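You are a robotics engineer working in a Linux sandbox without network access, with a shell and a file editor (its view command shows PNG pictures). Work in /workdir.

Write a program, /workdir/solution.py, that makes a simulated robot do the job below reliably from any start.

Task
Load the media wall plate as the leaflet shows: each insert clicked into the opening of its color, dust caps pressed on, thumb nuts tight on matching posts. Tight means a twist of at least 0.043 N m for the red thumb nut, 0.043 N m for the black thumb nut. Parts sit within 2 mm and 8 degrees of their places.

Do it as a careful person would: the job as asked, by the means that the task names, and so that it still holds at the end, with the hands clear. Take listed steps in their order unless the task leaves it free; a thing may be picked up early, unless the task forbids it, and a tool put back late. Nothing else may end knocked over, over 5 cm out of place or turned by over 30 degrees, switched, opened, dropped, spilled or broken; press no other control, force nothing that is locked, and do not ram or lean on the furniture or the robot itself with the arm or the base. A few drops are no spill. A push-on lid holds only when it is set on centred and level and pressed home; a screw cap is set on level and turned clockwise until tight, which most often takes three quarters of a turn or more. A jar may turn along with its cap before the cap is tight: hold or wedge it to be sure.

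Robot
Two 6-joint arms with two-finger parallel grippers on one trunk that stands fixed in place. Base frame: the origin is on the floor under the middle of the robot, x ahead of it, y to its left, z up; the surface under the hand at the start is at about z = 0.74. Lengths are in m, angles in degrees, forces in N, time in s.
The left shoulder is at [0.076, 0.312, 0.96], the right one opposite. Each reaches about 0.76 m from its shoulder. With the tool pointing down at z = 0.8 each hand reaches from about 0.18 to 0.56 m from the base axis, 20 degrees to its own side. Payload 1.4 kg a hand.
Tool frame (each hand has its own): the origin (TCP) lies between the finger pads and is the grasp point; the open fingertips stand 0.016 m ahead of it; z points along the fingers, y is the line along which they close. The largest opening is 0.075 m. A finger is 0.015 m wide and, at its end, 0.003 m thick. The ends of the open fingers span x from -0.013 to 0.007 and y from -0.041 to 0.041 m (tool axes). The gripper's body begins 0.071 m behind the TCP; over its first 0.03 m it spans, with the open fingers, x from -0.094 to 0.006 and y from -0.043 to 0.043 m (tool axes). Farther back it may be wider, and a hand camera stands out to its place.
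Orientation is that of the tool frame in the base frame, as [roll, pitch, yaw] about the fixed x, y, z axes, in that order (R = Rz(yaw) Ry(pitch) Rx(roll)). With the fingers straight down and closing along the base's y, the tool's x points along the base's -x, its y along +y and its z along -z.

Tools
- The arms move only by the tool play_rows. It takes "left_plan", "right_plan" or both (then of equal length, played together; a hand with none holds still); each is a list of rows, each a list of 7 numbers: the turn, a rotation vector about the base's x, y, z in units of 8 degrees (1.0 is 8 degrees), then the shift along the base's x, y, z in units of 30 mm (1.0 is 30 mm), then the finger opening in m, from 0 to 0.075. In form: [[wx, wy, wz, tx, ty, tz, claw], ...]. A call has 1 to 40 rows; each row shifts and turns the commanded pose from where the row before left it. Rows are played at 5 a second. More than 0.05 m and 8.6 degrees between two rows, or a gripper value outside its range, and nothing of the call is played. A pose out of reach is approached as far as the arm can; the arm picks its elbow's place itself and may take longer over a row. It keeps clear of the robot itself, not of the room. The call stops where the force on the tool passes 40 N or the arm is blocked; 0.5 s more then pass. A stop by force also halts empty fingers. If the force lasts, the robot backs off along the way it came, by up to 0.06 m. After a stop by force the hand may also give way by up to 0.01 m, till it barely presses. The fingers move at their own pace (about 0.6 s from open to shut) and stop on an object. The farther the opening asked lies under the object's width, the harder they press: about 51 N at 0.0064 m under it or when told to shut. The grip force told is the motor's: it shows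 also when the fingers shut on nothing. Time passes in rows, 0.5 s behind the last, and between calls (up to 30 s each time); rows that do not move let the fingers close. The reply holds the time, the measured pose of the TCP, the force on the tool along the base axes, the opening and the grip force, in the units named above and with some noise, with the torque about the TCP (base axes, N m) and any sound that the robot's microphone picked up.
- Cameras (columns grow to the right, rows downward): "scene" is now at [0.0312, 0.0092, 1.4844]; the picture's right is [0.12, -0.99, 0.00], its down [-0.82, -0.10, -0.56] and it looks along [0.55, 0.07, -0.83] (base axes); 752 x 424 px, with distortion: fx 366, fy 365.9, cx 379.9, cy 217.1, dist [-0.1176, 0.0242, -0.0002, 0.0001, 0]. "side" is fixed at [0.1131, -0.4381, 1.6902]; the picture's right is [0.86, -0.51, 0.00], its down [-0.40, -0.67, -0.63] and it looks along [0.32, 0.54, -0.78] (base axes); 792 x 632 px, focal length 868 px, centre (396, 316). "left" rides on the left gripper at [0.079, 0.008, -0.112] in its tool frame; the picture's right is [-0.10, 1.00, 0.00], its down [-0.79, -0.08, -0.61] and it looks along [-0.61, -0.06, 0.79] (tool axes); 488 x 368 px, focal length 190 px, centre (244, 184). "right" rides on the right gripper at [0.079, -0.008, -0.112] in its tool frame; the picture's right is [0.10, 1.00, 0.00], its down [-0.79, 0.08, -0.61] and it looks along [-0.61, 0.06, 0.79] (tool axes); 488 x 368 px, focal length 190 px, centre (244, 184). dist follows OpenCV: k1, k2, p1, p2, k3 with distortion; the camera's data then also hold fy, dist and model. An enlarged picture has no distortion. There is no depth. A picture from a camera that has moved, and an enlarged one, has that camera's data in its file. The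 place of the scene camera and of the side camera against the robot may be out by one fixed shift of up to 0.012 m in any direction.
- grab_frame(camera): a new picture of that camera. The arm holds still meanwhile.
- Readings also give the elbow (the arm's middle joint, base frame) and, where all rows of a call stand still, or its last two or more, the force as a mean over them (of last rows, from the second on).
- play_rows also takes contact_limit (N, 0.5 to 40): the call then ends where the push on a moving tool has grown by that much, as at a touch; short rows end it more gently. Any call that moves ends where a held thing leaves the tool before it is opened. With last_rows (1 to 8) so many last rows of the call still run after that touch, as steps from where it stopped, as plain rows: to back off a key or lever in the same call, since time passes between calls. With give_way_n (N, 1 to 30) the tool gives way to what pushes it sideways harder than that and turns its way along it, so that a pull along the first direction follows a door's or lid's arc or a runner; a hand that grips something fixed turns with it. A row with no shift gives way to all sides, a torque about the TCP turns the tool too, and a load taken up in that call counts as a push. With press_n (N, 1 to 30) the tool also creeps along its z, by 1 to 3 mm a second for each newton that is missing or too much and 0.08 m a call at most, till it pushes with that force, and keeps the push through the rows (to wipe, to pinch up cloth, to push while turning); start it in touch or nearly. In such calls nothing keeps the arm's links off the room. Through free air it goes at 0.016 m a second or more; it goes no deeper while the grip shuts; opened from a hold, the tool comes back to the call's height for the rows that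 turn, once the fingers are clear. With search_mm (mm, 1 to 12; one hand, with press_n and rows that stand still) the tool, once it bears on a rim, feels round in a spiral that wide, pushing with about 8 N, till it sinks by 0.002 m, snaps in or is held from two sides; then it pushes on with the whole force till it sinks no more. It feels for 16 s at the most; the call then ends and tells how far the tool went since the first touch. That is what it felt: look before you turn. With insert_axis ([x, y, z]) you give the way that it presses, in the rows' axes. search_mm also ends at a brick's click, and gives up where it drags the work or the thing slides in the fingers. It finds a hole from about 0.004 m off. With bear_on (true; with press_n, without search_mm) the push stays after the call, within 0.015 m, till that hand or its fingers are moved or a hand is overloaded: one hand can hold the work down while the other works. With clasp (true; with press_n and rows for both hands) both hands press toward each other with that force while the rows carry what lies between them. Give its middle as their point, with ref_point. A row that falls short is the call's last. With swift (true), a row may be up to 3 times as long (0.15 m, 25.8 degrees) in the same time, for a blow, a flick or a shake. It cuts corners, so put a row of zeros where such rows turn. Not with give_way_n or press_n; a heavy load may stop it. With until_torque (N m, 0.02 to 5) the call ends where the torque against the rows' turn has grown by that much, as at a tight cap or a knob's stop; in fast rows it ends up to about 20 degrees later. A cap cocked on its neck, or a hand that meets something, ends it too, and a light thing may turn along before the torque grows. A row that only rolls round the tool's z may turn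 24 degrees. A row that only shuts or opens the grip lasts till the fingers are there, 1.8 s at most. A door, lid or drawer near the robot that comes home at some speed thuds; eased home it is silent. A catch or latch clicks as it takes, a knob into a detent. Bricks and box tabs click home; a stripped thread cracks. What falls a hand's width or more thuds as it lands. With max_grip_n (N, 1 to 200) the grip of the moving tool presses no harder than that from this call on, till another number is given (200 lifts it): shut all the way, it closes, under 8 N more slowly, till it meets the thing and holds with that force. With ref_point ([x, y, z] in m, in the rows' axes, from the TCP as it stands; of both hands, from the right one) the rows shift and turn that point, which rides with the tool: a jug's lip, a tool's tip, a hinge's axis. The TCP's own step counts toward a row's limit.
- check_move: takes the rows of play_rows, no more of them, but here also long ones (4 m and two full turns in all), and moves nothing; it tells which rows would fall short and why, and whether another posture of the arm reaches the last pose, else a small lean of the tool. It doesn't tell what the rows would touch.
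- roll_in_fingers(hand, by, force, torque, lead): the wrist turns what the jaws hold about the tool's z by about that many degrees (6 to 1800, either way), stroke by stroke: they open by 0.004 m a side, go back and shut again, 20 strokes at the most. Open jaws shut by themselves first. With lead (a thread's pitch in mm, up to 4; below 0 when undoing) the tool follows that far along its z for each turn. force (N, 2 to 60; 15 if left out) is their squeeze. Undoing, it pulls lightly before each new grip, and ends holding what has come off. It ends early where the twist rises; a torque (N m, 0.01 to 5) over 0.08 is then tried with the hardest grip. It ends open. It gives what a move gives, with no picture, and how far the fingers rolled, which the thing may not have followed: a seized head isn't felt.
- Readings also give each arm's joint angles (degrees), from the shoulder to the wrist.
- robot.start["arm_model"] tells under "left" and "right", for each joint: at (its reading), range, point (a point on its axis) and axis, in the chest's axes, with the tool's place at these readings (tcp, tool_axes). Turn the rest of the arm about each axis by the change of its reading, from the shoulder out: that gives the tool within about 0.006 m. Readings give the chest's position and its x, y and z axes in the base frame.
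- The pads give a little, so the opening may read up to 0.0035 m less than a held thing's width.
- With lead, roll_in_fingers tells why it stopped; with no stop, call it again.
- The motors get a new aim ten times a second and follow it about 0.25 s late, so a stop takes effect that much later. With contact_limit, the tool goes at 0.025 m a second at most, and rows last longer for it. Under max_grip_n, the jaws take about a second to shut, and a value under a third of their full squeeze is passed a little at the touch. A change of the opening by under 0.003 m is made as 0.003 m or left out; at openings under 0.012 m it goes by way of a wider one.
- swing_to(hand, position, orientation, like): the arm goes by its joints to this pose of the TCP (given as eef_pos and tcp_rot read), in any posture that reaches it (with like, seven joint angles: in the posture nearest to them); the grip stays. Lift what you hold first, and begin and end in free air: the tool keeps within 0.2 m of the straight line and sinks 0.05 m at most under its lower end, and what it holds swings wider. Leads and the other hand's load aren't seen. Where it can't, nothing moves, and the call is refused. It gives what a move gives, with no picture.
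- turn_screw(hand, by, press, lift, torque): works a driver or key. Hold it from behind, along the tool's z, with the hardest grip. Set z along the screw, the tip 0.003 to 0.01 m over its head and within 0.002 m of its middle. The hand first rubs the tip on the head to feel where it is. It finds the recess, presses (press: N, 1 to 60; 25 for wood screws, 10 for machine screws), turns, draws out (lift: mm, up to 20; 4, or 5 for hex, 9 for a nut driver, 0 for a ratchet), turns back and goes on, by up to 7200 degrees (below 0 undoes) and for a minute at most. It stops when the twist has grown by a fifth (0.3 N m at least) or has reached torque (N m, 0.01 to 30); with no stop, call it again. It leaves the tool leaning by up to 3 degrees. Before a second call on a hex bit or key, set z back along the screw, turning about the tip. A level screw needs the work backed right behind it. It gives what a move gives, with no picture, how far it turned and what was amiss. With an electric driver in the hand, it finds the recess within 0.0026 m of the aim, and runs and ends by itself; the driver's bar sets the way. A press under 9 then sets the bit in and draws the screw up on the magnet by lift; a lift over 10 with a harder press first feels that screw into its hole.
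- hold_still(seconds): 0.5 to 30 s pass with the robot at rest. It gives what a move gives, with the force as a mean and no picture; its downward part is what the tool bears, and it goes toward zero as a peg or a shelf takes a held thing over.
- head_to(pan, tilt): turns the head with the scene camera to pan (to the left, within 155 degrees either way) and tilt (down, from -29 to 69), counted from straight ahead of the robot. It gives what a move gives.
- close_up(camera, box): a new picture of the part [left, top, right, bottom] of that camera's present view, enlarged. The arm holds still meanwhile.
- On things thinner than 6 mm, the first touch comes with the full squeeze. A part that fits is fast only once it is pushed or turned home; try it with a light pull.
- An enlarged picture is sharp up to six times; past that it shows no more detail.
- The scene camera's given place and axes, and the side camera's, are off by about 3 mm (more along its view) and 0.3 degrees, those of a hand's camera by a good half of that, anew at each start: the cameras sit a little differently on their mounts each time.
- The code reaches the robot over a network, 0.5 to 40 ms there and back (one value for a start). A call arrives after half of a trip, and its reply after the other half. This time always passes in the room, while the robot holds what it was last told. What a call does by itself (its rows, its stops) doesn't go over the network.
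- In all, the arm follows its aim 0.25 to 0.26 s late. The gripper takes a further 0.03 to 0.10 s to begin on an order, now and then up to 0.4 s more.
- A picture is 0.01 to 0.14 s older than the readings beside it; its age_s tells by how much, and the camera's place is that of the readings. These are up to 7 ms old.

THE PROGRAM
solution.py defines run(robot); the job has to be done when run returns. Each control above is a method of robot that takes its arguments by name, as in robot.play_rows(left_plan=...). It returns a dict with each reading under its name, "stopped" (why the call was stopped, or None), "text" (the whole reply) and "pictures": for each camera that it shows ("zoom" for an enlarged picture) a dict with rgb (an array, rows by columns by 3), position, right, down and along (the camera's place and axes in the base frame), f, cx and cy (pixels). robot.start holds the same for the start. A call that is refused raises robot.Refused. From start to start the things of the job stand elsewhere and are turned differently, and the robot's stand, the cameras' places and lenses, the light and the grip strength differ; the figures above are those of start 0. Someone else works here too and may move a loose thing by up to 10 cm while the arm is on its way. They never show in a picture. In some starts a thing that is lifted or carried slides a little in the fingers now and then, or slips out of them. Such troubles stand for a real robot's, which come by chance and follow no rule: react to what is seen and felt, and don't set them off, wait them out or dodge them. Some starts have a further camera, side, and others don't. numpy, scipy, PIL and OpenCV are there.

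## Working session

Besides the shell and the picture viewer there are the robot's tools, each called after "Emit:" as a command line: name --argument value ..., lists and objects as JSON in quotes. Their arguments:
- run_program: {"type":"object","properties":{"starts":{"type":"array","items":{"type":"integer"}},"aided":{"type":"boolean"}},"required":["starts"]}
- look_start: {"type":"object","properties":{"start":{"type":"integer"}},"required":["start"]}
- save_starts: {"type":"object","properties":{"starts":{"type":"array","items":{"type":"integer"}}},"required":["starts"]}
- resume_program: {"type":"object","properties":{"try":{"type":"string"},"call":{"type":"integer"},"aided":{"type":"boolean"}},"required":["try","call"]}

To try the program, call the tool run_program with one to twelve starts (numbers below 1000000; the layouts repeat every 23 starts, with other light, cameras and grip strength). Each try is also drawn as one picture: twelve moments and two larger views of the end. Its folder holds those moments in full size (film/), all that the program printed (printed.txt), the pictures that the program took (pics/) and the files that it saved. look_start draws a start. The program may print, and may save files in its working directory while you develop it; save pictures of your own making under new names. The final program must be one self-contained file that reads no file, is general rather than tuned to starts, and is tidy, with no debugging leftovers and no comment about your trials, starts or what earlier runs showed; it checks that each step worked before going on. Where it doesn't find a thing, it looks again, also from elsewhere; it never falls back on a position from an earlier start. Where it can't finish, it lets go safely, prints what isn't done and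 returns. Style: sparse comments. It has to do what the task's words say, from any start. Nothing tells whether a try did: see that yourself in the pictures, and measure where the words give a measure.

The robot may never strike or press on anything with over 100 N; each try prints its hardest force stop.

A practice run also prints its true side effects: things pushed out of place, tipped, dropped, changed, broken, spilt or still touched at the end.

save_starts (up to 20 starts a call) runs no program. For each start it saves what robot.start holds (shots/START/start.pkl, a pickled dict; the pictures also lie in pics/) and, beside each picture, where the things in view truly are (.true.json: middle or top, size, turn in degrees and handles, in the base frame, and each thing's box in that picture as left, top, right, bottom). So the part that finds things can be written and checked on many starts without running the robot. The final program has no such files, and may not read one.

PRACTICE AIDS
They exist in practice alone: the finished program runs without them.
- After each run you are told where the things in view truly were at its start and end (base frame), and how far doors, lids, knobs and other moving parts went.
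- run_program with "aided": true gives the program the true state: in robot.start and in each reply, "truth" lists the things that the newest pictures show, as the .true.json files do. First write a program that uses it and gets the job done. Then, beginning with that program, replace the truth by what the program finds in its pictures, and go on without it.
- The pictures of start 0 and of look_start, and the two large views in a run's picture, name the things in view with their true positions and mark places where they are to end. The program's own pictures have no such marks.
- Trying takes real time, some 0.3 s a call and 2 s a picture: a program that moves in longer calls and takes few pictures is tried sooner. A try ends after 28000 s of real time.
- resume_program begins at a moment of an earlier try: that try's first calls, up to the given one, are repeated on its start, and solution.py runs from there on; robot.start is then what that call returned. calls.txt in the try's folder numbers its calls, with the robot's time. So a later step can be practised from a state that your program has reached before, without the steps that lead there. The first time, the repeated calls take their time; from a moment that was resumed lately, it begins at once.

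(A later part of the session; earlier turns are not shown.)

```bash
cd /workdir && cat src/f_world.py src/g_plan.py dev/dbg.py mk.sh dev/lg.sh dev/pics.py dev/sum.py dev/u.py dev/dims2.py
```

```text
# ---------------------------------------------------------------- what lies where

LEVELS = (TABLE, TABLE + 0.009, BOARD_TOP, RACK_TOP, PLATE_TOP)
UPRIGHT, UPSIDE_DOWN, ON_X, ON_Y = np.eye(3), rot(X, 180), rot(Y, -90), rot(X, 90)


def best_view(views, point):
    return max(views, key=lambda v: min(*v.project(point), *(v.size - v.project(point))))


class Part:
    """A loose part. home gives the thing that it goes on and its seat there."""

    def __init__(self, kind, paint, model, home):
        self.kind, self.paint, self.model, self.home = kind, paint, model, home
        self.name = kind if kind == 'dust cap' else f'{paint} {kind}'
        self.is_nut, self.is_cap = kind == 'thumb nut', kind == 'dust cap'
        self.is_insert = not (self.is_nut or self.is_cap)
        self.has_rods = any(s.paint == 'brass' for s in model.solids)
        self.rests = [ON_X] + [ON_Y] * (not self.is_nut) + [UPRIGHT, UPSIDE_DOWN] * (not self.has_rods)
        # Its heights over the seat where it meets the rim, and where it stops without force.
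        self.rim, self.catch = (0.012, 0.006) if self.is_nut else (0.008, 0.002) if self.is_cap else (0.009, 0.001)
        self.spins = np.array([pose(rot(Z, a)) for a in range(0, 360, 15 if self.is_nut else 180)])
        self.pose, self.seated, self.last_seen, self.not_at = None, False, None, []

    def grips(self):
        """The ways to hold the part: the line of closing, the point between the pads, and that point in the tool frame."""
        waist = self.model.middle if self.is_cap else Z * (0.011 if self.paint == 'grey' else 0.008)
        sides = [(axis, waist, PAD + 0.0015 * Z * self.is_cap) for axis in ((X,) if self.is_nut else (X, Y))]
        return sides + [(axis, self.model.middle, PAD - [0.0005, 0, 0.0015]) for axis in (Z, -Z) if self.is_insert]

    def middle(self, T=None):
        return apply(self.pose if T is None else T, self.model.middle)

    def resting(self, R, x, y, level):
        """The pose in which the part's middle is over x, y and its lowest point on the level."""
        x, y = np.array([x, y]) - (R @ self.model.middle)[:2]
        return pose(R, (x, y, level - (self.model.points @ R[2]).min()))

    def turns(self, rest, step=15):
        span = 360 if abs(rest[2, 2]) < 0.5 else step if self.is_nut else 180
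        return [rot(Z, yaw) @ rest for yaw in range(0, span, step)]


def leaflet_parts():
    """The parts in the order of the leaflet's steps, within a step the far row first."""
    kinds = (('data jack', 'blue', jack_model('blue')), ('data jack', 'orange', jack_model('orange')),
             ('coax coupler', 'white', coax_model()), ('video coupler', 'grey', coupler_model()),
             ('speaker post', 'red', post_model('red')), ('speaker post', 'black', post_model('black')))
    inserts = {c: Part(kind, c, model, (None, pose(None, np.r_[OPENINGS[c], 0] / 1000))) for kind, c, model in kinds}
    top = pose(None, (0, 0, 0.014))
    caps = [Part('dust cap', 'white', cap_model(), (inserts[c], top)) for c in ('blue', 'orange')]
    return [*inserts.values(), *caps, *(Part('thumb nut', c, nut_model(c), (inserts[c], top)) for c in ('red', 'black'))]


class World:
    def __init__(self):
        self.holder_model, self.board_model, self.leaflet_model = holder_model(), board_model(), leaflet_model()
        self.holder, self.boards, self.leaflet, self.parts = None, [], None, leaflet_parts()

    def fixtures(self):
        placed = [(self.holder_model, self.holder), (self.leaflet_model, self.leaflet), *((self.board_model, T) for T in self.boards)]
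        return [(model, T) for model, T in placed if T is not None]

    def loose(self, but=None):
        return [(p.model, p.pose) for p in self.parts if p is not but and p.pose is not None]

    def others(self, but=None):
        return self.fixtures() + self.loose(but)

    def seat(self, part):
        base, place = part.home
        return (self.holder if base is None else self.seat(base)) @ place

    def started(self, part):
        """Whether the part stands in its seat, if not yet home."""
        off = inv(self.seat(part)) @ part.pose
        return bool(np.linalg.norm(off[:2, 3]) < 0.003 and abs(off[2, 3]) < part.rim - 0.002 and between(off[:3, 2], Z) < 10)

    def move_holder(self, T):
        self.holder = T
        for part in self.parts:
            part.pose = self.seat(part) if part.seated else part.pose

    def scan(self, view, model, z, xs, count):
        """The best places in the overview for a large thing whose long side faces the robot."""
        slider, found, fits = Slider(view.coarse(2), 2, 0.085 * view.scale((0.5, 0, z))), [], []
        for x, y, yaw in itertools.product(xs, np.arange(-0.42, 0.5, 0.15), range(-130, -49, 5)):
            T = pose(rot(Z, yaw), (x, y, z))
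            layer, uv, weight = view.edge_terms(model, T)
            total, shift = slider.best(layer, uv, weight)
            found.append((total / len(model.at), pose(T[:3, :3], view.on_level(view.project(T[:3, 3]) + shift, z))))
        for _, T in sorted(found, key=lambda f: -f[0]):
            if len(fits) < count + 2 and all(np.linalg.norm(T[:3, 3] - H[:3, 3]) > 0.02 for _, H in fits):
                for width in (6, 4):
                    T = fit([view], model, T, spread_of((0.1, 0.1, 4), np.array([8, 8, 0.5])), (), width)
                fits.append((view.agreement(model, T), T))
        chosen = []
        for score, T in sorted(fits, key=lambda f: -f[0]):
            if score > 0.33 and all(np.linalg.norm(T[:3, 3] - H[:3, 3]) > 0.1 for H in chosen):
                chosen.append(T)
        return chosen[:count]

    def white(self, view, holder):
        """What a white top face looks like in this view, judged by the plate."""
        points = [(x, y, 0) for x in (-0.068, -0.023, 0.023, 0.068) for y in (-0.02, 0, 0.02)]
        label = np.array([(x, np.sign(OPENINGS['grey'][1]) * 0.0386, 0) for x in (-0.006, 0, 0.006)])
        return np.float32(np.maximum(view.colour(apply(holder, points)) / [0.84, 0.81, 0.72], view.colour(apply(holder, label)) / [0.73, 0.76, 0.78]))

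    def settled(self, part, T):
        """The pose set down on the top face that is just under it, and level where it nearly is."""
        if any(np.linalg.norm(part.middle(T) - part.middle(S)) < 0.008 and between(T[:3, 2], Z) < 20 for S in self.sockets(part)):
            return T
        R, low = T[:3, :3], apply(T, part.model.points)[:, 2].min()
        if part.is_nut:
            R = R @ rot(Z, np.degrees(np.arctan2(R[2, 1], R[2, 0]))) if abs(R[2, 2]) < 0.99 else R
        up = R[:, np.abs(R[2]).argmax()] * np.sign(R[2, np.abs(R[2]).argmax()])
        if between(up, Z) < 6:
            R = rot(np.cross(up, Z), between(up, Z)) @ R
        for level in (TABLE, BOARD_TOP):
            if abs(low - level) < 0.004:
                return part.resting(R, *part.middle(T)[:2], level)
        return pose(R, T[:3, 3])

    def is_top(self, points):
        """Which of these points lie on a free top face."""
        below, above = (clearance(points + [0, 0, dz], self.fixtures()) for dz in (-0.002, 0.002))
        return ((below < 0.001) | (points[..., 2] < TABLE + 0.001)) & (above > 0)

    def taken(self, view, part):
        """The pixels that other things account for."""
        marks = [apply(T, o) for model, T in self.fixtures() for o in model.outlines]
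        solids = self.loose(part) + [(self.leaflet_model, self.leaflet)] * (self.leaflet is not None)
        mask = view.covered(marks + [apply(T, s.points) for model, T in solids for s in model.solids])
        if part.paint in ('black', 'grey'):
            plate, *rest = (apply(self.holder, s.points) for s in self.holder_model.solids)
            mask |= view.covered(rest) & ~view.covered([plate])
        return mask | view.traced(self.fixtures())

    def sockets(self, part):
        """The places made for the part: the racks' pockets and its own seat."""
        pockets = [T @ pose(None, (x, 0.033, 0.024)) for T in self.boards for x in (-0.05, 0, 0.05)] if part.is_insert else []
        ready = part.home[0] is None or part.home[0].seated
        return pockets + [shifted(self.seat(part), [0, 0, dz]) for dz in (0, 0.006) if ready]

    def blobs(self, view, part, count):
        """Where corners and colour hint at the part: points above the table, each with a rank."""
        mm = view.scale(view.on_level(view.size / 2, TABLE)) / 1000
        free = ~self.taken(view, part)
        like = cv2.GaussianBlur(view.painted(part.paint) * free, (0, 0), 4 * mm)
        rank = view.corners(free, 4.5 * mm) * np.sqrt(np.minimum(like, 0.35))
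        rank[view.covered([apply(self.holder, self.holder_model.points)])] *= 0.5
        v, u = np.nonzero((rank == cv2.dilate(rank, np.ones((int(22 * mm) | 1,) * 2, np.uint8))) & (rank > 0.01))
        points = view.on_level(np.c_[u, v], TABLE + 0.018)
        homes = np.array([T[:3, 3] for T in self.boards + [self.holder]] + [part.last_seen] * (part.last_seen is not None))
        away = np.linalg.norm(points[:, None] - homes, axis=2).min(1)
        rank = rank[v, u] * within(away, 0, 0.14, 0.15) * view.inside(np.c_[u, v], 6 * mm)
        return [(rank[i], points[i]) for i in np.argsort(-rank)[:count]]

    def guesses(self, view, part, point):
        """Ways in which the part may rest about this point's line of sight: kind of rest, turn, place and level."""
        ring = np.array([[np.cos(a), np.sin(a), 0] for a in np.arange(16) * np.pi / 8])
        for level in LEVELS:
            x, y, _ = view.on_level(view.project(point), level + 0.01)
            if self.is_top(np.array([x, y, level]) + np.vstack([0.004 * ring, 0.014 * ring])).any():
                leans = [np.eye(3)]
                ledge = self.is_top(np.array([x, y, BOARD_TOP]) + 0.02 * ring)
                if level == TABLE and 0 < ledge.sum() < 12:
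                    leans.append(rot(np.cross(ring[ledge].sum(0), Z), 20 if part.is_insert else 35))
                for (i, lean), (j, rest) in itertools.product(enumerate(leans), enumerate(part.rests)):
                    for R in part.turns(rest):
                        yield (i, j, level), lean @ R, (x, y), level

    def can_rest(self, part, T, level, leaning, slack):
        gap = clearance(apply(T, part.model.at[::3]), self.others(part)).min()
        under = np.array([*part.middle(T)[:2], level]) + slack * np.array([X, Y, -X, -Y])
        return gap > -slack and (gap < slack if leaning else self.is_top(under).any())

    def recognise(self, view, part, point, blind=(), reach=0.014, slack=0.003):
        """The poses that best explain the picture about this point, each with its evidence, the best first."""
        model, others = part.model, self.others(part) + list(blind)
        small, fine = view.crop(point, 0.11, 1700), view.crop(point, 0.11, 4500)
        top = small.on_level(small.grid(2), TABLE + 0.021)
        seen = in_sight(top.reshape(-1, 3), view.eye, [o for o in self.fixtures() + list(blind)]).reshape(top.shape[:2])
        keys, taken = [(paint, lit) for paint in sorted(set(model.spot_paint)) for lit in (False, True)], self.taken(small, part)
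        votes = np.array([cv2.blur(np.float32(small.vote(key, taken)), (2, 2))[::2, ::2] for key in keys])
        layers = np.concatenate([(small.coarse(2) - 0.15) * ~taken[::2, ::2], votes])
        sliders, kinds = [Slider(layers * mask, 2, reach * small.scale(point)) for mask in (seen, 1)], {}
        for kind, R, place, level in self.guesses(view, part, point):
            T = part.resting(R, *place, level)
            uv, paint, lit, area = small.surface(model, T)
            faces = 8 + 2 * np.searchsorted([k[0] for k in keys[::2]], paint) + lit, uv, area
            total, shift = sliders[level > BOARD_TOP].best(*map(np.concatenate, zip(small.edge_terms(model, T, most=90), faces)))
            middle = small.on_level(small.project(part.middle(T)) + shift, part.middle(T)[2])
            kinds.setdefault(kind, []).append((total, shifted(T, middle - part.middle(T)), kind))
        starts = []
        for found in kinds.values():
            found.sort(key=lambda f: -f[0])
            starts += itertools.islice((f for f in found[:8] if self.can_rest(part, f[1], f[2][2], f[2][0], slack + 0.002)), 2)
        starts = [(T, *kind[::2]) for _, T, kind in sorted(starts, key=lambda f: -f[0])[:8]]
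        starts += [(T, False, None) for T in self.sockets(part) if np.linalg.norm(fine.project(part.middle(T)) - fine.project(point)) < 0.02 * fine.scale(point)]
        results, taken = [], self.taken(fine, part)
        for T, leaning, level in starts:
            spread = spread_of((8, 8, 10) if leaning else (1.5, 1.5, 10), np.array([4, 4, 300 * slack])) if level else spread_of(3, 400 * slack)
            T = fit([fine], model, fit([small], model, T, spread, others, 4), spread, others, 4, T)
            if level is None or self.can_rest(part, T, level, leaning, slack):
                results.append((fine.evidence(model, T, others, taken) - 8 * leaning - 15 * (level not in (None, TABLE, BOARD_TOP)), T))
        return sorted(results, key=lambda r: -r[0])

    def in_socket(self, views, part, blind=()):
        others, found = self.others(part) + list(blind), [(0, None)]
        for T in self.sockets(part):
            view = best_view(views, part.middle(T)).crop(part.middle(T), 0.07, 4500)
            T = fit([view], part.model, T, spread_of(2, 1.2), others, 4)
            found.append((view.evidence(part.model, T, others, self.taken(view, part)), T))
        return max(found, key=lambda f: f[0])

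    def search(self, views, part, blind=()):
        """The evidence and pose of the best candidate for the part in these views."""
        found, tried = [self.in_socket(views, part, blind)], []
        for _, point in sorted((blob for view in views for blob in self.blobs(view, part, 8)), key=lambda b: -b[0]):
            if len(tried) < 8 and max(f[0] for f in found) < 80 and all(np.linalg.norm(point - p) > 0.012 for p in tried + part.not_at):
                tried.append(point)
                found += self.recognise(best_view(views, point), part, point, blind)[:1]
        return max(found, key=lambda f: f[0])

    def find_parts(self, views, parts):
        """Place these parts afresh; those that stand out best come first and account for their pixels."""
        for part in parts:
            part.pose = None
        for part in parts:
            evidence, T = self.in_socket(views, part)
            part.pose = T if evidence > 35 else None
        for part in sorted(parts, key=lambda p: (p.paint == 'grey', not p.is_insert, not p.has_rods)):
            if part.pose is None:
                evidence, T = self.search(views, part)
                part.pose = self.settled(part, T) if evidence > 18 else None


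# ---------------------------------------------------------------- planning

NEVER = 1e6
LEANS = {0: 0.0, -1: 0.1, 1: 0.1, -2: 0.4, 2: 0.4}
SPOTS = [(x, y) for x in (0.39, 0.32) for y in (0, -0.1, 0.1, -0.2, 0.2, -0.3, 0.3)]
< truncated lines 247-285 >
..., -4, -1.8))
    depth = np.minimum(np.minimum(16.5 - z, 6.5 - x), 0.7 * (x - np.interp(-z, -FINGER[:, 0], FINGER[:, 1])))
    pad, depth = np.c_[x[depth > -1.3], 0 * x[depth > -1.3], z[depth > -1.3]] / 1000, depth[depth > -1.3]
    points = pad @ G[:, :3, :3].transpose(0, 2, 1) + G[:, None, :3, 3]
    low, high = np.ones(points.shape[:2]), -np.ones(points.shape[:2])
    for solid in model.solids:
        enter, leave = solid.pierced(points, G[:, None, :3, 1], -1, 1)
        low, high = np.where(leave > enter, np.minimum(low, enter), low), np.where(leave > enter, np.maximum(high, leave), high)
    width = high.max(1) - low.min(1)
    area = (np.exp((high - low - width[:, None]) / 0.001) * (high > low) * (depth > 1)).sum(1) * 1.8 ** 2
    return low.min(1), high.max(1), area


class Planner:
    """Finds the cheapest way to bring a part to its seat, setting it down on the table to grip it anew where needed."""

    def __init__(self, world, arms, part):
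        self.world, self.arms, self.part, self.others = world, arms, part, world.others(part)
        grips = part.grips()
        self.widths = [np.abs(axis) @ (part.model.high - part.model.low) for axis, _, _ in grips]
        self.grasps = [np.array([pose(rot(axis, a) @ np.c_[np.roll(axis, 2) * axis.sum(), axis, np.roll(axis, 1)], point) @ pose(None, -pad)
                                 for a in range(0, 360, 10)]) for axis, point, pad in grips]
        spots = sorted(SPOTS, key=lambda s: -clearance(np.array([[*s, TABLE + 0.005]]), self.others, 0.045)[0])
        spots = spots[:3] + [s for s in spots[3:] if clearance(np.array([[*s, TABLE + 0.005]]), self.others, 0.05)[0] > 0.045]
        self.stages = np.array([part.resting(R, *spot, TABLE) for spot in spots for rest in part.rests for R in part.turns(rest, 30)])
        self.to_go, self.holding = self.values()

    def costs(self, poses, grasps, width, spare=0.005, slope=0.1, fine=True, least=1.0):
        """The cost of each grasp, by arm, pose of the part, spin that leaves the part the same, and grasp."""
        T = poses[:, None, None] @ self.part.spins[:, None] @ grasps
        cost = np.full((len(self.arms), *T.shape[:3]), NEVER)
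        level = (np.abs(T[..., 2, 1]) < slope) & (T[..., 2, 2] < -0.3)
        T = T[level]
        postures = np.array([strain(arm, T) for arm in self.arms])
        reached, free = postures.min(0) < NEVER, np.zeros(len(T))
        free[reached] = room(T[reached], hand_points(round(1000 * width), round(1000 * (width + 2 * spare)), fine), self.others)
        cost[:, level] = postures + crowding(free, least) + 0.3 * np.abs(T[:, 2, 1])
        return cost

    def seat_costs(self, grasps, width, least):
        seat = self.world.seat(self.part)
        reach = lever(seat @ grasps)
        pressing = 0 if self.part.is_nut else 2 * np.minimum(reach, LONGEST_LEVER) + 0.6 * (reach > LONGEST_LEVER)
        return self.costs(seat[None], grasps, width, 0.004, 0.25, least=least)[:, 0] + pressing

    def values(self):
        """The cost still to come for the part lying in each staging pose, and for the part held in each grasp."""
        ways = list(zip(self.grasps, self.widths))
        seat = np.stack([self.seat_costs(*way, 1.0).min(1) for way in ways], 1)
        take = np.stack([self.costs(self.stages, *way, fine=False).min(2) for way in ways], 2)
        leave = np.min([np.roll(take, k, -1) + cost for k, cost in LEANS.items()], axis=0)
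        holding = seat
        for _ in range(4):
            to_go = 1 + (take + holding[:, None]).min((0, 2, 3))
            holding = np.minimum(seat, (leave + to_go[:, None, None]).min(1))
        return to_go, holding

    def doubt(self, tools, shunned):
        """What speaks against these tool poses: a part that the camera can't see, or a likeness to ones that failed."""
        eyes = tools[..., :3, :3] @ EYE + tools[..., :3, 3] + 0.03 * Z
        cost = 0.6 * ~in_sight(eyes.reshape(-1, 3), self.part.middle(), self.others).reshape(eyes.shape[:-1])
        return cost + sum(within(np.linalg.norm(tools[..., :3, :3] - T[:3, :3], axis=(-2, -1)), 0, 0.2, 0.3) for T in shunned)

    def grasp(self, shunned=()):
        """The best way to take the part squarely where it lies."""
        part, found = self.part, []
        for (spare, extra), (i, grasps) in itertools.product(((0.005, 0), (0.003, 0.4)), enumerate(self.grasps)):
            cost = self.costs(part.pose[None], grasps, self.widths[i], spare, 0.7)[:, 0] + self.holding[:, None, i]
            cost += self.doubt(part.pose @ part.spins[:, None] @ grasps, shunned) + extra
            arm, spin, a = np.unravel_index(cost.argmin(), cost.shape)
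            found.append(Grasp(cost.min(), self.arms[arm], part.spins[spin] @ grasps[a], self.widths[i], spare, True))
        best = min(found, key=lambda g: g.cost)
        return best if best.cost < NEVER else None

    def pinch(self, rng, shunned=(), count=30000):
        """Any hold that gets the part out of a tight corner."""
        part, model, spare = self.part, self.part.model, 0.003
        i = rng.integers(len(model.spot), size=count)
        y = model.spot_normal[i] + rng.normal(0, 0.2, (count, 3)) * rng.random((count, 1))
        z = np.cross(y, np.cross(-part.pose[2, :3] + rng.normal(0, 0.5, (count, 3)), y))
        R = np.stack([np.cross(y, z), y, z], -1)
        G = np.tile(np.eye(4), (count, 1, 1))
        G[:, :3, :3] = R / np.linalg.norm(R, axis=1, keepdims=True)
        G[:, :3, 3] = model.spot[i] + rng.normal(0, 0.001, (count, 3)) - G[:, :3, :3] @ PAD
        T = part.pose @ G
        G = G[(np.min([strain(arm, T) for arm in self.arms], 0) < NEVER) & (np.abs(T[:, 2, 1]) < 0.5) & (T[:, 2, 2] < -0.5)][:6000]
        low, high, area = purchase(model, G)
        G[:, :3, 3] += G[:, :3, 1] * (low + high)[:, None] / 2
        G, widths, area = G[area > 0.5], np.round(1000 * (high - low))[area > 0.5], area[area > 0.5]
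        if not len(G):
            return None
        T, free = part.pose @ G, np.zeros(len(G))
        for width in set(widths):
            free[widths == width] = room(T[widths == width], hand_points(width, width + 2000 * spare), self.others)
        cost = np.array([strain(arm, T) for arm in self.arms]) + crowding(free, -2) + 3 * np.maximum(1 - free, 0) + 4 / np.sqrt(area) + self.doubt(T, shunned) + (widths < 8)
        arm, k = np.unravel_index(cost.argmin(), cost.shape)
        self.pinched = area[k], free[k]  #dbg
        return Grasp(cost.min(), self.arms[arm], G[k], widths[k] / 1000, spare, False) if cost.min() < NEVER else None

    def destination(self, arm, held, width, may_seat):
        """Where to bring the part that sits so in the tool frame: its pose, and whether that is its seat."""
        part, n, grasp = self.part, self.arms.index(arm), inv(held)
        cost = self.seat_costs(grasp[None], width, 0.2)[n, :, 0] + NEVER * (not may_seat)
        best = cost.min() - 0.5, self.world.seat(part) @ part.spins[cost.argmin()], True
        for k, extra in LEANS.items():
            lean = pose(rot(grasp[:3, 1], 10 * k), part.model.middle) @ pose(None, -part.model.middle)
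            cost = self.costs(self.stages, (lean @ grasp)[None], width, slope=0.55, fine=False, least=-0.3)[n, ..., 0]
            cost += extra + np.minimum(self.to_go, 20)[:, None]
            stage, spin = np.unravel_index(cost.argmin(), cost.shape)
            if cost.min() < best[0]:
                T = self.stages[stage] @ part.spins[spin] @ lean
                best = cost.min(), part.resting(T[:3, :3], *part.middle(T)[:2], TABLE), False
        return best[1:] if best[0] < NEVER / 2 else None

import pickle, time, traceback
np.set_printoptions(precision=1, suppress=True, linewidth=220)
OUT = open('out.txt', 'w'); COUNT = [0]; SHOTS = []
def say(*a): print(*a, file=OUT, flush=True)
def show(view, items, name, others=()):
    im = np.ascontiguousarray(view.rgb[..., ::-1]).copy()
    for model, T in items:
        for p in view.outline(model, T, others)[1]: cv2.circle(im, tuple(np.round(p * 8).astype(int)), 5, (0, 255, 0), -1, cv2.LINE_AA, 3)
    COUNT[0] += 1; cv2.putText(im, str(COUNT[0]), (3, 22), 0, 0.8, (0, 255, 255), 2); cv2.imwrite(f'v{COUNT[0]:03d}_{name}.jpg', im); OUT.write(f'#{COUNT[0]}')
    pickle.dump((cv2.imencode('.png', view.rgb)[1], view.f, view.centre, view.camera, view.white, [T for _, T in items], [T for _, T in others]), open(f'v{COUNT[0]:03d}.pkl', 'wb'))
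def extra(r):
    return [l[:150] for l in r['text'].split('\n') if l and not l.startswith(('left', 'right', 'chest', 'head', 't:', 'truth', 'stops so far')) and not (l.startswith('played') and 'stop' not in l and 'short' not in l)]
def desc(T):
    R = T[:3, :3]; yaw = np.degrees(np.arctan2(-R[0, 1], R[1, 1])); d = rot(Z, -yaw) @ R[:, 2]
    return '%d/%d/%d' % (round(yaw), round(np.degrees(np.arctan2(d[0], -d[2]))), round(np.degrees(np.arcsin(R[2, 1]))))
TRUTH = {}
def fresh_truth(job, camera='scene'):
    if 'truth' not in job.robot.start and not TRUTH.get('on'): return []
    return job.robot.grab_frame(camera=camera).get('truth', [])
def versus_truth(job, part, T, truth=None):
    ts = [t for t in (truth if truth is not None else TRUTH.get('last', [])) if t['name'] == part.name]
    if not ts or 'shift' not in TRUTH: return ''
    c = part.middle(T) - TRUTH['shift']; t = min(ts, key=lambda t: np.linalg.norm(c - t['centre']))
    return 'err %s tilt %.0f/%.0f' % (1000 * (c - t['centre']), between(T[:3, 2], Z), t['tilt'])
def truth_of(job, part):
    ts = [t for t in TRUTH.get('last', []) if t['name'] == part.name]
    if not ts or 'shift' not in TRUTH: return ''
    c = part.middle(job.world.seat(part)) - TRUTH['shift']; t = min(ts, key=lambda t: np.linalg.norm(c - t['centre']))
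    return 'true %s tilt %.0f' % (1000 * (t['centre'] - c) @ job.world.holder[:3, :3], t['tilt'])
def log_survey(job):
    w = job.world; truth = fresh_truth(job); hs = [t for t in truth if 'holder' in t['name']]
    if hs: TRUTH['shift'] = w.holder[:3, 3] - [*hs[0]['centre'][:2], .78]
    say('survey holder', 1000 * w.holder[:3, 3], 'boards', *[1000 * b[:2, 3] for b in w.boards], 'leaflet', w.leaflet is not None)
    for p in w.parts:
        e = '' if p.pose is None else versus_truth(job, p, p.pose, truth)
        if not p.seated and (p.pose is None or COUNT[0] == 0): say('    ', p.name, p.pose is not None and ('%s tilt %.0f' % (np.round(1000 * p.middle()), between(p.pose[:3, 2], Z)), e))
ONLY = None
def skip(job, part): return ONLY is not None and job.world.parts.index(part) not in ONLY
_zoom = zoom
def zoom(robot, *a):
    class Spy:
        def close_up(self, **k):
            r = robot.close_up(**k)
            if 'truth' in r: TRUTH['last'] = r['truth']
            return r
    return _zoom(Spy(), *a)
_run = run
def run(robot):
    t0 = time.time()
    try: _run(robot)
    except Exception: say(traceback.format_exc()); print(traceback.format_exc()[-300:])
    say('END', 'real %.0f' % (time.time() - t0), 'cpu %.0f' % time.process_time())
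#!/bin/bash
# ./mk.sh final | ./mk.sh [python lines to append]
cd /workdir
if [ "$1" = final ]; then cat src/[a-i]_*.py | grep -v '#dbg' > solution.py; else cat src/[a-i]_*.py dev/dbg.py > solution.py; echo "$@" >> solution.py; fi
python3 -m py_compile solution.py && echo built
#!/bin/bash
# lg.sh run_dir [from] [to] : log without the routine lines
sed 's/^\(#[0-9]*\)*\(#[0-9]*\)/\2/' /workdir/runs/$1/out.txt | grep -v "> stops so far" | grep -v "^cal \|^fingers\|   holder 0\|   sight 0\|   register\|   align" | sed -n "${2:-1},${3:-999}p" | sed 's/  */ /g; s/\[ /[/g; s/\. /.0 /g' | cut -c1-150
import sys, glob, cv2, numpy as np
# pics.py run cols scale n n n-m ...
run, cols, scale = sys.argv[1], int(sys.argv[2]), float(sys.argv[3]); ims = []
for a in sys.argv[4:]:
    r, a = a.split(':') if ':' in a else (run, a)
    if a[0] == 'f': ims.append(cv2.resize(cv2.imread(sorted(glob.glob(f'/workdir/runs/{r}/film/*'))[int(a[1:])]), (488, 368), interpolation=cv2.INTER_AREA)); continue
    for n in range(int(a.split('-')[0]), int(a.split('-')[-1]) + 1):
        ims += [cv2.resize(cv2.imread(f), (488, 368)) for f in glob.glob(f'/workdir/runs/{r}/v{n:03d}_*.jpg')]
while len(ims) % cols: ims.append(np.zeros_like(ims[0]))
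cv2.imwrite('/tmp/m.png', cv2.resize(np.vstack([np.hstack(ims[i:i + cols]) for i in range(0, len(ims), cols)]), None, fx=scale, fy=scale, interpolation=cv2.INTER_AREA))
import sys, glob, re
for d in sorted(glob.glob(f'/workdir/runs/{sys.argv[1]}*'), key=lambda d: int(d.split('start')[1])):
    out = []; last = None; pic = ''
    for i, l in enumerate(open(d + '/out.txt')):
        m = re.match(r'^(#\d+)+', l)
        if m: pic = m.group(1); l = l[m.end():]
        m = re.match(r'^((?:\w+ ){2,3})(\d+)$', l)
        if m:
            if m.group(1) != last: out.append(' |' + ''.join(w[:3] for w in m.group(1).split()[::2 if 'dust' not in l else 1]) + '@' + m.group(2))
            last = m.group(1); out.append('.')
        if 'TROUBLE' in l: out.append('<' + l.split('TROUBLE ')[1].strip()[-22:].replace(' ', '_') + pic + '>')
        if '   grasp' in l and 'exact' not in l: out.append('p')
        if 'push' in l and 'True' in l: out.append('*' + l.split()[1])
        if 'Traceback' in l: out.append(' CRASH')
        if l.startswith('END'): out.append(' ' + l.strip())
    print(d.split('_')[-1], ''.join(out))
import pickle, glob, json, sys, time
for f in sorted(glob.glob('/workdir/src/[a-i]_*.py')): exec(compile(open(f).read(), f, 'exec'))
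np.set_printoptions(precision=3, suppress=True, linewidth=200)
def stack(ims, cols):
    H = max(i.shape[0] for i in ims); W = max(i.shape[1] for i in ims)
    ims = [cv2.copyMakeBorder(i, 0, H - i.shape[0] + 2, 0, W - i.shape[1] + 2, cv2.BORDER_CONSTANT) for i in ims]
    while len(ims) % cols: ims.append(np.zeros_like(ims[0]))
    return np.vstack([np.hstack(ims[i:i + cols]) for i in range(0, len(ims), cols)])
def draw(view, items, others=(), im=None):
    im = np.ascontiguousarray(view.rgb[..., ::-1]).copy() if im is None else im
    for model, T, col in items:
        for p in view.outline(model, T, [o for o in others if o[1] is not T])[1]:
            cv2.circle(im, tuple(np.round(p * 8).astype(int)), 4, col, -1, cv2.LINE_AA, 3)
    return im
def tune(build, d, obs, spread, steps=(1.0, 0.4, 0.15), keys=None, others=lambda o: ()):
    """obs: list of [view, T]; coordinate search on summed edge agreement"""
    def score(d):
        m = build(**d); return sum(o[0].matches(m, o[1], others(o), 1.3).mean() for o in obs) / len(obs)
    for step in steps:
        m = build(**d)
        for o in obs: o[1] = fit([o[0]], m, o[1], spread, others(o), 4)
        best = score(d)
        for k in keys or d:
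            for delta in (step, -step, 2 * step, -2 * step, 3 * step, -3 * step):
                e = dict(d); e[k] += delta; s = score(e)
                if s > best: best, d = s, e
        print(round(best, 3), {k: round(v, 2) for k, v in d.items()}, flush=True)
    return d
```

```bash
cd /workdir && sed -n 1,50p src/g_plan.py; python3 dev/sum.py 019 | cut -c1-900
```

```text
# ---------------------------------------------------------------- planning

NEVER = 1e6
LEANS = {0: 0.0, -1: 0.1, 1: 0.1, -2: 0.4, 2: 0.4}
SPOTS = [(x, y) for x in (0.39, 0.32) for y in (0, -0.1, 0.1, -0.2, 0.2, -0.3, 0.3)]
LONGEST_LEVER = 0.08
Grasp = collections.namedtuple('Grasp', 'cost arm tool width spare exact')


def tool_pose(point, yaw, tilt):
    """The tool heading this way, its fingers tilted forward from straight down."""
    return pose(rot(Z, yaw) @ DOWN @ rot(Y, -tilt), point)


def lever(T):
    """How far the fingertips stand to the side of the wrist."""
    return np.linalg.norm(T[..., :2, :3] @ (PAD + [HAND_OFF, 0, HAND]), axis=-1)


def room(T, cloud, others):
    """For each tool pose, the least distance of the cloud from all things, in units of the margin that it needs."""
    points, margins = cloud
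    placed = points @ T[:, :3, :3].transpose(0, 2, 1) + T[:, None, :3, 3]
    least = ((placed[..., 2] - TABLE) / margins).min(1)
    free = least > -1
    least[free] = np.minimum(least[free], (clearance(placed[free], others + [(TRUNK, np.eye(4))], 0.025) / margins).min(1))
    return least


def strain(arm, T):
    """The cost of the arm's postures in these tool poses and a little above them."""
    _, reach, joint = arm.solve(np.array([T, raised(T, 0.04)]))
    reach, joint = reach.min(0), joint.min(0)
    cost = 0.4 * np.clip(1 - reach / 0.04, 0, 1) ** 2 + 0.5 * np.clip(1 - joint / 16, 0, 1) ** 2
    return np.where((reach > 0.008) & (joint > 4), cost, NEVER)


def crowding(free, least):
    return np.where(free > least, 0.6 / np.maximum(free, 0.5) ** 2, NEVER)


def purchase(model, G):
    """For tool poses in the model's frame: where the two fingers meet it, and the area (mm²) that they hold between them."""
    x, z = np.meshgrid(np.arange(-20, 9, 1.8), np.arange(17.7, -4, -1.8))
    depth = np.minimum(np.minimum(16.5 - z, 6.5 - x), 0.7 * (x - np.interp(-z, -FINGER[:, 0], FINGER[:, 1])))
    pad, depth = np.c_[x[depth > -1.3], 0 * x[depth > -1.3], z[depth > -1.3]] / 1000, depth[depth > -1.3]
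    points = pad @ G[:, :3, :3].transpose(0, 2, 1) + G[:, None, :3, 3]
    low, high = np.ones(points.shape[:2]), -np.ones(points.shape[:2])
start0  |blujac@65.<it_did_not_go_in#40>.<it_did_not_go_in#80>.<it_did_not_go_in#119>.<it_did_not_go_in#160>.<it_did_not_go_in#206>.*17 |orajac@859.*17 |whicou@904...*20 |grecou@1090.*17 |redpos@1176.<not_where_it_should_be#320>....*20 |blapos@1402.<not_where_it_should_be#365>.<not_where_it_should_be#370>.<it_did_not_go_in#429>..<it_did_not_go_in#498>..<e_not_where_they_stood#518>. |duscap@2080.<not_where_it_should_be#533>.*20...<not_where_it_should_be#570>.p<not_where_it_should_be#574>.p<the_fingers_missed_it#580>.p<the_fingers_missed_it#586>.p<not_where_it_should_be#590>.p<not_where_it_should_be#594>.p<not_where_it_should_be#598> |rednut@2556....<it_did_not_go_in#670>..<not_where_it_should_be#725>.<not_where_it_should_be#733>.<s_now_the_measured_one#740>.<_not_where_it_was_seen#742>.<not_where_it_should_be#750>.<s_now_the_measured_one#755> |blanut@3821........<_not_where_it_was_seen#89
start3  |blujac@65.*14 |orajac@176.*17 |whicou@229..<it_did_not_go_in#129>.<it_did_not_go_in#187>..*17 |grecou@795.*20 |redpos@877...*17 |blapos@997.<s_now_the_measured_one#298>..<it_did_not_go_in#369>.. |duscap@1364..p<not_where_it_should_be#419>...<s_now_the_measured_one#437>.<not_where_it_should_be#442>.<not_where_it_should_be#444>..<not_where_it_should_be#452>..p<not_where_it_should_be#468>.<not_where_it_should_be#474>.<not_where_it_should_be#478>.p<not_where_it_should_be#481>.p<not_where_it_should_be#484>.p<not_where_it_should_be#486>.p<not_where_it_should_be#488>.p<not_where_it_should_be#493>.p<not_where_it_should_be#495> |rednut@2155..p..<s_now_the_measured_one#574>.<s_now_the_measured_one#587>.<not_where_it_should_be#595>.<s_now_the_measured_one#601>.<not_where_it_should_be#609>.<not_where_it_should_be#617>.<not_where_it_should_be#625>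 |blanut@3764...<s_no_place_to_leave_it#672>.
start5  |blujac@67.*14 |orajac@194.*14 |whicou@237...*28 |grecou@409.*17 |redpos@468.... |blapos@664...*20 |duscap@805.*17.p.*11 |rednut@1022.<it_did_not_go_in#301>.<it_did_not_go_in#342>....p<not_where_it_should_be#370>.p<not_where_it_should_be#372>.p<not_where_it_should_be#375>.p<not_where_it_should_be#378>.<the_arm_fell_short#378> |blanut@1547.<not_where_it_should_be#382>.<not_where_it_should_be#386>.. END real 3069 cpu 206
start6  |blujac@67.*11 |orajac@129.*14 |whicou@171..<it_did_not_go_in#100>.. |grecou@653. |redpos@714.p..*17 |blapos@956.<it_did_not_go_in#306>.<it_did_not_go_in#378>.<it_did_not_go_in#449>..*17 |duscap@1805.*20..<not_where_it_should_be#544>.*14 |rednut@2200.<not_where_it_should_be#592>.p<not_where_it_should_be#598>.<not_where_it_should_be#600>.p..<_not_where_it_was_seen#638>.p..<not_where_it_should_be#685>.<s_now_the_measured_one#697>.<_not_where_it_was_seen#700> |blanut@3068.<not_where_it_should_be#722>.<not_where_it_should_be#725>.<not_where_it_should_be#731>..<s_now_the_measured_one#773>.<it_was_not_found#784>.<it_was_not_found#794>.<it_was_not_found#805> END real 5147 cpu 496
start11  |blujac@66.*14 |orajac@119.*11 |whicou@210..*14 |grecou@308.<it_did_not_go_in#124>. |redpos@548.<not_where_it_should_be#154>.. |blapos@765..<s_now_the_measured_one#210>..*20 |duscap@966..<not_where_it_should_be#253>.<it_did_not_go_in#294>.<it_did_not_go_in#335>.*14.*14 |rednut@1480.p....<_not_where_it_was_seen#465>.<_not_where_it_was_seen#467>.<_not_where_it_was_seen#469>.<_not_where_it_was_seen#471>.p.........<it_did_not_go_in#554>..p<not_where_it_should_be#598> |blanut@2522..p<not_where_it_should_be#636>.<it_was_not_found#646>.<it_was_not_found#656>.<it_was_not_found#666>.<it_was_not_found#676>.<it_was_not_found#686>.<it_was_not_found#696>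 END real 4129 cpu 534
start16  |blujac@67.*20 |orajac@119.*14 |whicou@167.*17 |grecou@284.<it_did_not_go_in#107>. |redpos@486...*17 |blapos@650...*28 |duscap@850.<not_where_it_should_be#214>.<not_where_it_should_be#219>.<not_where_it_should_be#224>.p<not_where_it_should_be#229>.p<s_no_place_to_leave_it#235>.<not_where_it_should_be#240>.<not_where_it_should_be#245>..<it_did_not_go_in#286>.*14 |rednut@1279.p<not_where_it_should_be#302>.p<not_where_it_should_be#306>.p<not_where_it_should_be#313>.p..<_not_where_it_was_seen#355>.<not_where_it_should_be#362>.<_not_where_it_was_seen#364>.<s_now_the_measured_one#369> |blanut@1762.<not_where_it_should_be#373>.<it_did_not_go_in#413>..<_not_where_it_was_seen#436>.<_place_is_out_of_reach#436>.<_place_is_out_of_reach#436>.<_place_is_out_of_reach#436>.<_place_is_out_of_reach#436> END real 2617 cpu 283
```

```bash
cd /workdir && sed 's/^\(#[0-9]*\)*\(#[0-9]*\)/\2/' runs/019_start0/out.txt | sed -n 28,95p | sed 's/  */ /g; s/\[ /[/g; s/\. /.0 /g' | cut -c1-150
```

```text
#2 inspect [107, 21, 19, 18, 13, -11, -18] 107 [-2.5 0.3 -0.2 -0.3 0.0 1.7] err [1.6 1.0 1.4] tilt 2/0
 grasp left 2/28/0 w 16.6 spare 5 cost 0.22 exact 
 sight 0.62 [-0.3 -0.4 0.1 0.7 -0.4 -3.2] depth -3.2
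#3 sight 0.59 [0.1 -0.4 0.3 0.1 -0.7 -0.7] depth -0.7
#4 sight 0.53 [-0.3 -0.1 -0.1 1.1 -0.0 -0.6] depth -1.1
#5 gripped [0.9 -0.3 0.1 -0.4 -0.2 0.9] gap 16.1 of 16.6 [0.0 0.0 -0.3]
 sight 0.59 [-0.2 -0.2 0.1 -1.0 -0.1 0.4] depth 0.8
#6 to 9/30/0 [0.6 0.1 0.8] True
 holder 0.83 [0.1 0.0 0.3 0.3 1.5 1.9]
#7 holder 0.74 [-0.2 0.0 -0.1 0.4 0.5 -0.2]
#8 sight 0.62 [-0.0 0.0 0.1 -0.2 0.0 0.3] depth 0.4
#9 align [-0.2 -0.7 0.0 ] over 2.3 [-0.3 -0.0 -0.2] [0.3 0.6 1.0 ]
 holder 0.74 [0.0 -0.3 0.1 0.4 -0.4 1.9]
#10 sight 0.6 [-0.0 -0.1 -0.0 -0.1 0.0 0.2] depth 0.2
#11 align [-0.0 0.2 0.0 ] over 1.5 [-0.1 -0.0 0.6] [1.9 -1.1 -0.4]
 holder 0.74 [0.1 0.2 0.1 -0.1 1.0 -2.5]
#12 sight 0.63 [0.1 -0.2 -0.0 -0.4 -0.1 0.5] depth 0.7
#13 over seat [0.3 -0.3 0.7 -0.1 0.2 6.0 ] [-7.2 2.3 7.3] true [-0.3 -0.4 6.5] tilt 1
 holder 0.76 [-0.1 0.1 -0.0 -0.2 -0.6 1.0 ]
#14 sight 0.65 [-0.1 0.3 0.0 0.3 0.0 -0.3] depth -0.4
#15 align [0.9 -0.6 0.0 ] over 4.4 [-0.4 -0.8 0.5] [-2.8 0.9 0.7]
 holder 0.75 [0.1 0.0 -0.1 -0.1 0.2 -0.1]
#16 sight 0.61 [-0.0 -0.1 -0.0 0.0 0.0 -0.1] depth -0.1
#17 align [0.1 -0.1 0.0 ] over 4.0 [-0.6 -0.4 -0.3] [-0.9 0.3 0.1]
 holder 0.75 [-0.0 -0.1 0.0 0.0 -0.2 -0.6]
#18 sight 0.62 [0.0 0.1 0.0 0.1 0.0 -0.2] depth -0.3
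#19 over seat [-0.6 -0.5 -0.5 1.0 3.4 9.2] [-3.4 -0.9 6.1] true [1.3 3.4 9.5] tilt 1
 holder 0.74 [-0.1 -0.2 -0.3 -0.5 -2.8 2.3]
#20 sight 0.61 [0.1 -0.2 0.0 -0.2 -0.0 0.3] depth 0.4
#21 align [1.6 2.8 0.0 ] over 0.1 [-0.3 -0.2 -0.4] [3.8 -1.8 0.1]
 holder 0.75 [0.0 -0.0 0.0 0.2 0.1 -0.2]
#22 sight 0.6 [-0.0 -0.0 0.0 0.0 0.0 -0.1] depth -0.1
#23 align [0.5 -0.7 0.0 ] over 0.7 [-0.7 -1.0 -1.0 ] [2.9 -1.2 0.0 ]
 holder 0.73 [0.1 -0.0 0.3 -0.5 0.5 0.2]
#24 align [0.5 0.5 0.0 ] over 1.0 [-0.5 -1.0 0.5] [1.7 -1.3 -1.1]
 holder 0.74 [-0.2 0.0 -0.1 0.1 -0.2 -0.0 ]
#25 align [1.1 -0.2 0.0 ] over 2.1 [-0.1 -1.1 -0.5] [3.1 -2.0 -0.6]
 holder 0.73 [0.1 0.1 0.0 -0.1 0.7 -0.3]
#26 align [-0.5 -0.2 0.0 ] over 2.4 [-0.3 -1.3 -0.1] [2.1 -1.2 -0.8]
 holder 0.73 [0.0 0.1 0.3 0.4 1.4 -2.0 ]
#27 sight 0.62 [-0.1 0.6 0.0 0.4 0.0 -0.5] depth -0.6
#28 over seat [-0.8 -1.1 -0.6 0.3 -2.4 9.4] [-2.3 -1.2 6.9] true [0.3 -2.6 9.5] tilt 2
 holder 0.74 [0.1 -0.1 -0.2 -0.3 -2.2 1.0 ]
#29 sight 0.6 [0.1 -0.4 -0.1 -0.4 -0.0 0.4] depth 0.6
#30 align [0.3 2.1 0.0 ] over 1.9 [0.3 -0.1 0.6] [-2.8 1.8 1.1]
 holder 0.74 [-0.1 -0.1 -0.2 -0.0 -0.2 1.5]
#31 sight 0.61 [-0.0 0.1 -0.0 0.1 0.0 -0.1] depth -0.1
#32 align [-0.0 -0.1 0.0 ] over 2.6 [0.1 -0.3 -0.6] [0.8 -0.1 -1.6]
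 holder 0.74 [0.0 0.1 0.1 -0.5 0.0 -2.0 ]
#33 sight 0.61 [0.0 0.2 0.0 0.2 0.0 -0.2] depth -0.3
#34 over seat [0.3 -0.4 -1.0 1.4 5.0 9.1] [-2.0 0.3 8.1] true [1.4 4.3 9.5] tilt 2
 holder 0.74 [-0.0 -0.1 -0.1 0.2 -0.2 1.7]
#35 sight 0.61 [0.0 -0.3 0.0 -0.3 -0.0 0.3] depth 0.4
#36 align [1.6 -1.0 0.0 ] over 1.0 [0.5 -0.9 0.6] [1.6 -1.2 -0.2]
 holder 0.74 [-0.1 0.0 0.1 0.2 0.1 0.2]
#37 sight 0.64 [0.0 0.0 0.0 -0.1 -0.0 0.1] depth 0.1
#38 align [0.0 0.2 0.0 ] over 1.6 [0.3 -0.4 -0.3] [2.1 -0.1 -0.6]
 holder 0.74 [0.0 0.1 -0.1 -0.4 -0.1 -2.1]
#39 sight 0.64 [-0.1 0.2 0.0 0.1 0.0 -0.1] depth -0.2
#40 over seat [0.2 -0.5 -0.1 0.6 -3.1 9.3] [-1.6 1.8 7.9] true [0.2 -3.6 9.5] tilt 1
 TROUBLE it did not go in
 put [-0.2 -0.5 -0.3 -0.8 1.1 -1.7] [-0.1 1.1 2.9]
blue data jack 193
survey holder [553.5 73.8 780.0 ] boards [544.1 -149.2] [538.6 321.3] leaflet True
#41 inspect [160, 160, 50, 20, 14, 8, 2, -12] 160 [0.8 0.5 0.1 -2.7 -3.1 0.9] err [-2.8 -3.1 0.4] tilt 1/0
 grasp left -90/30/0 w 16.6 spare 5 cost 0.22 exact 
 sight 0.66 [-0.5 0.4 -0.7 1.0 2.5 -4.4] depth -4.5
#42 sight 0.6 [0.3 0.2 -0.1 1.7 -0.9 -0.6] depth -1.2
```

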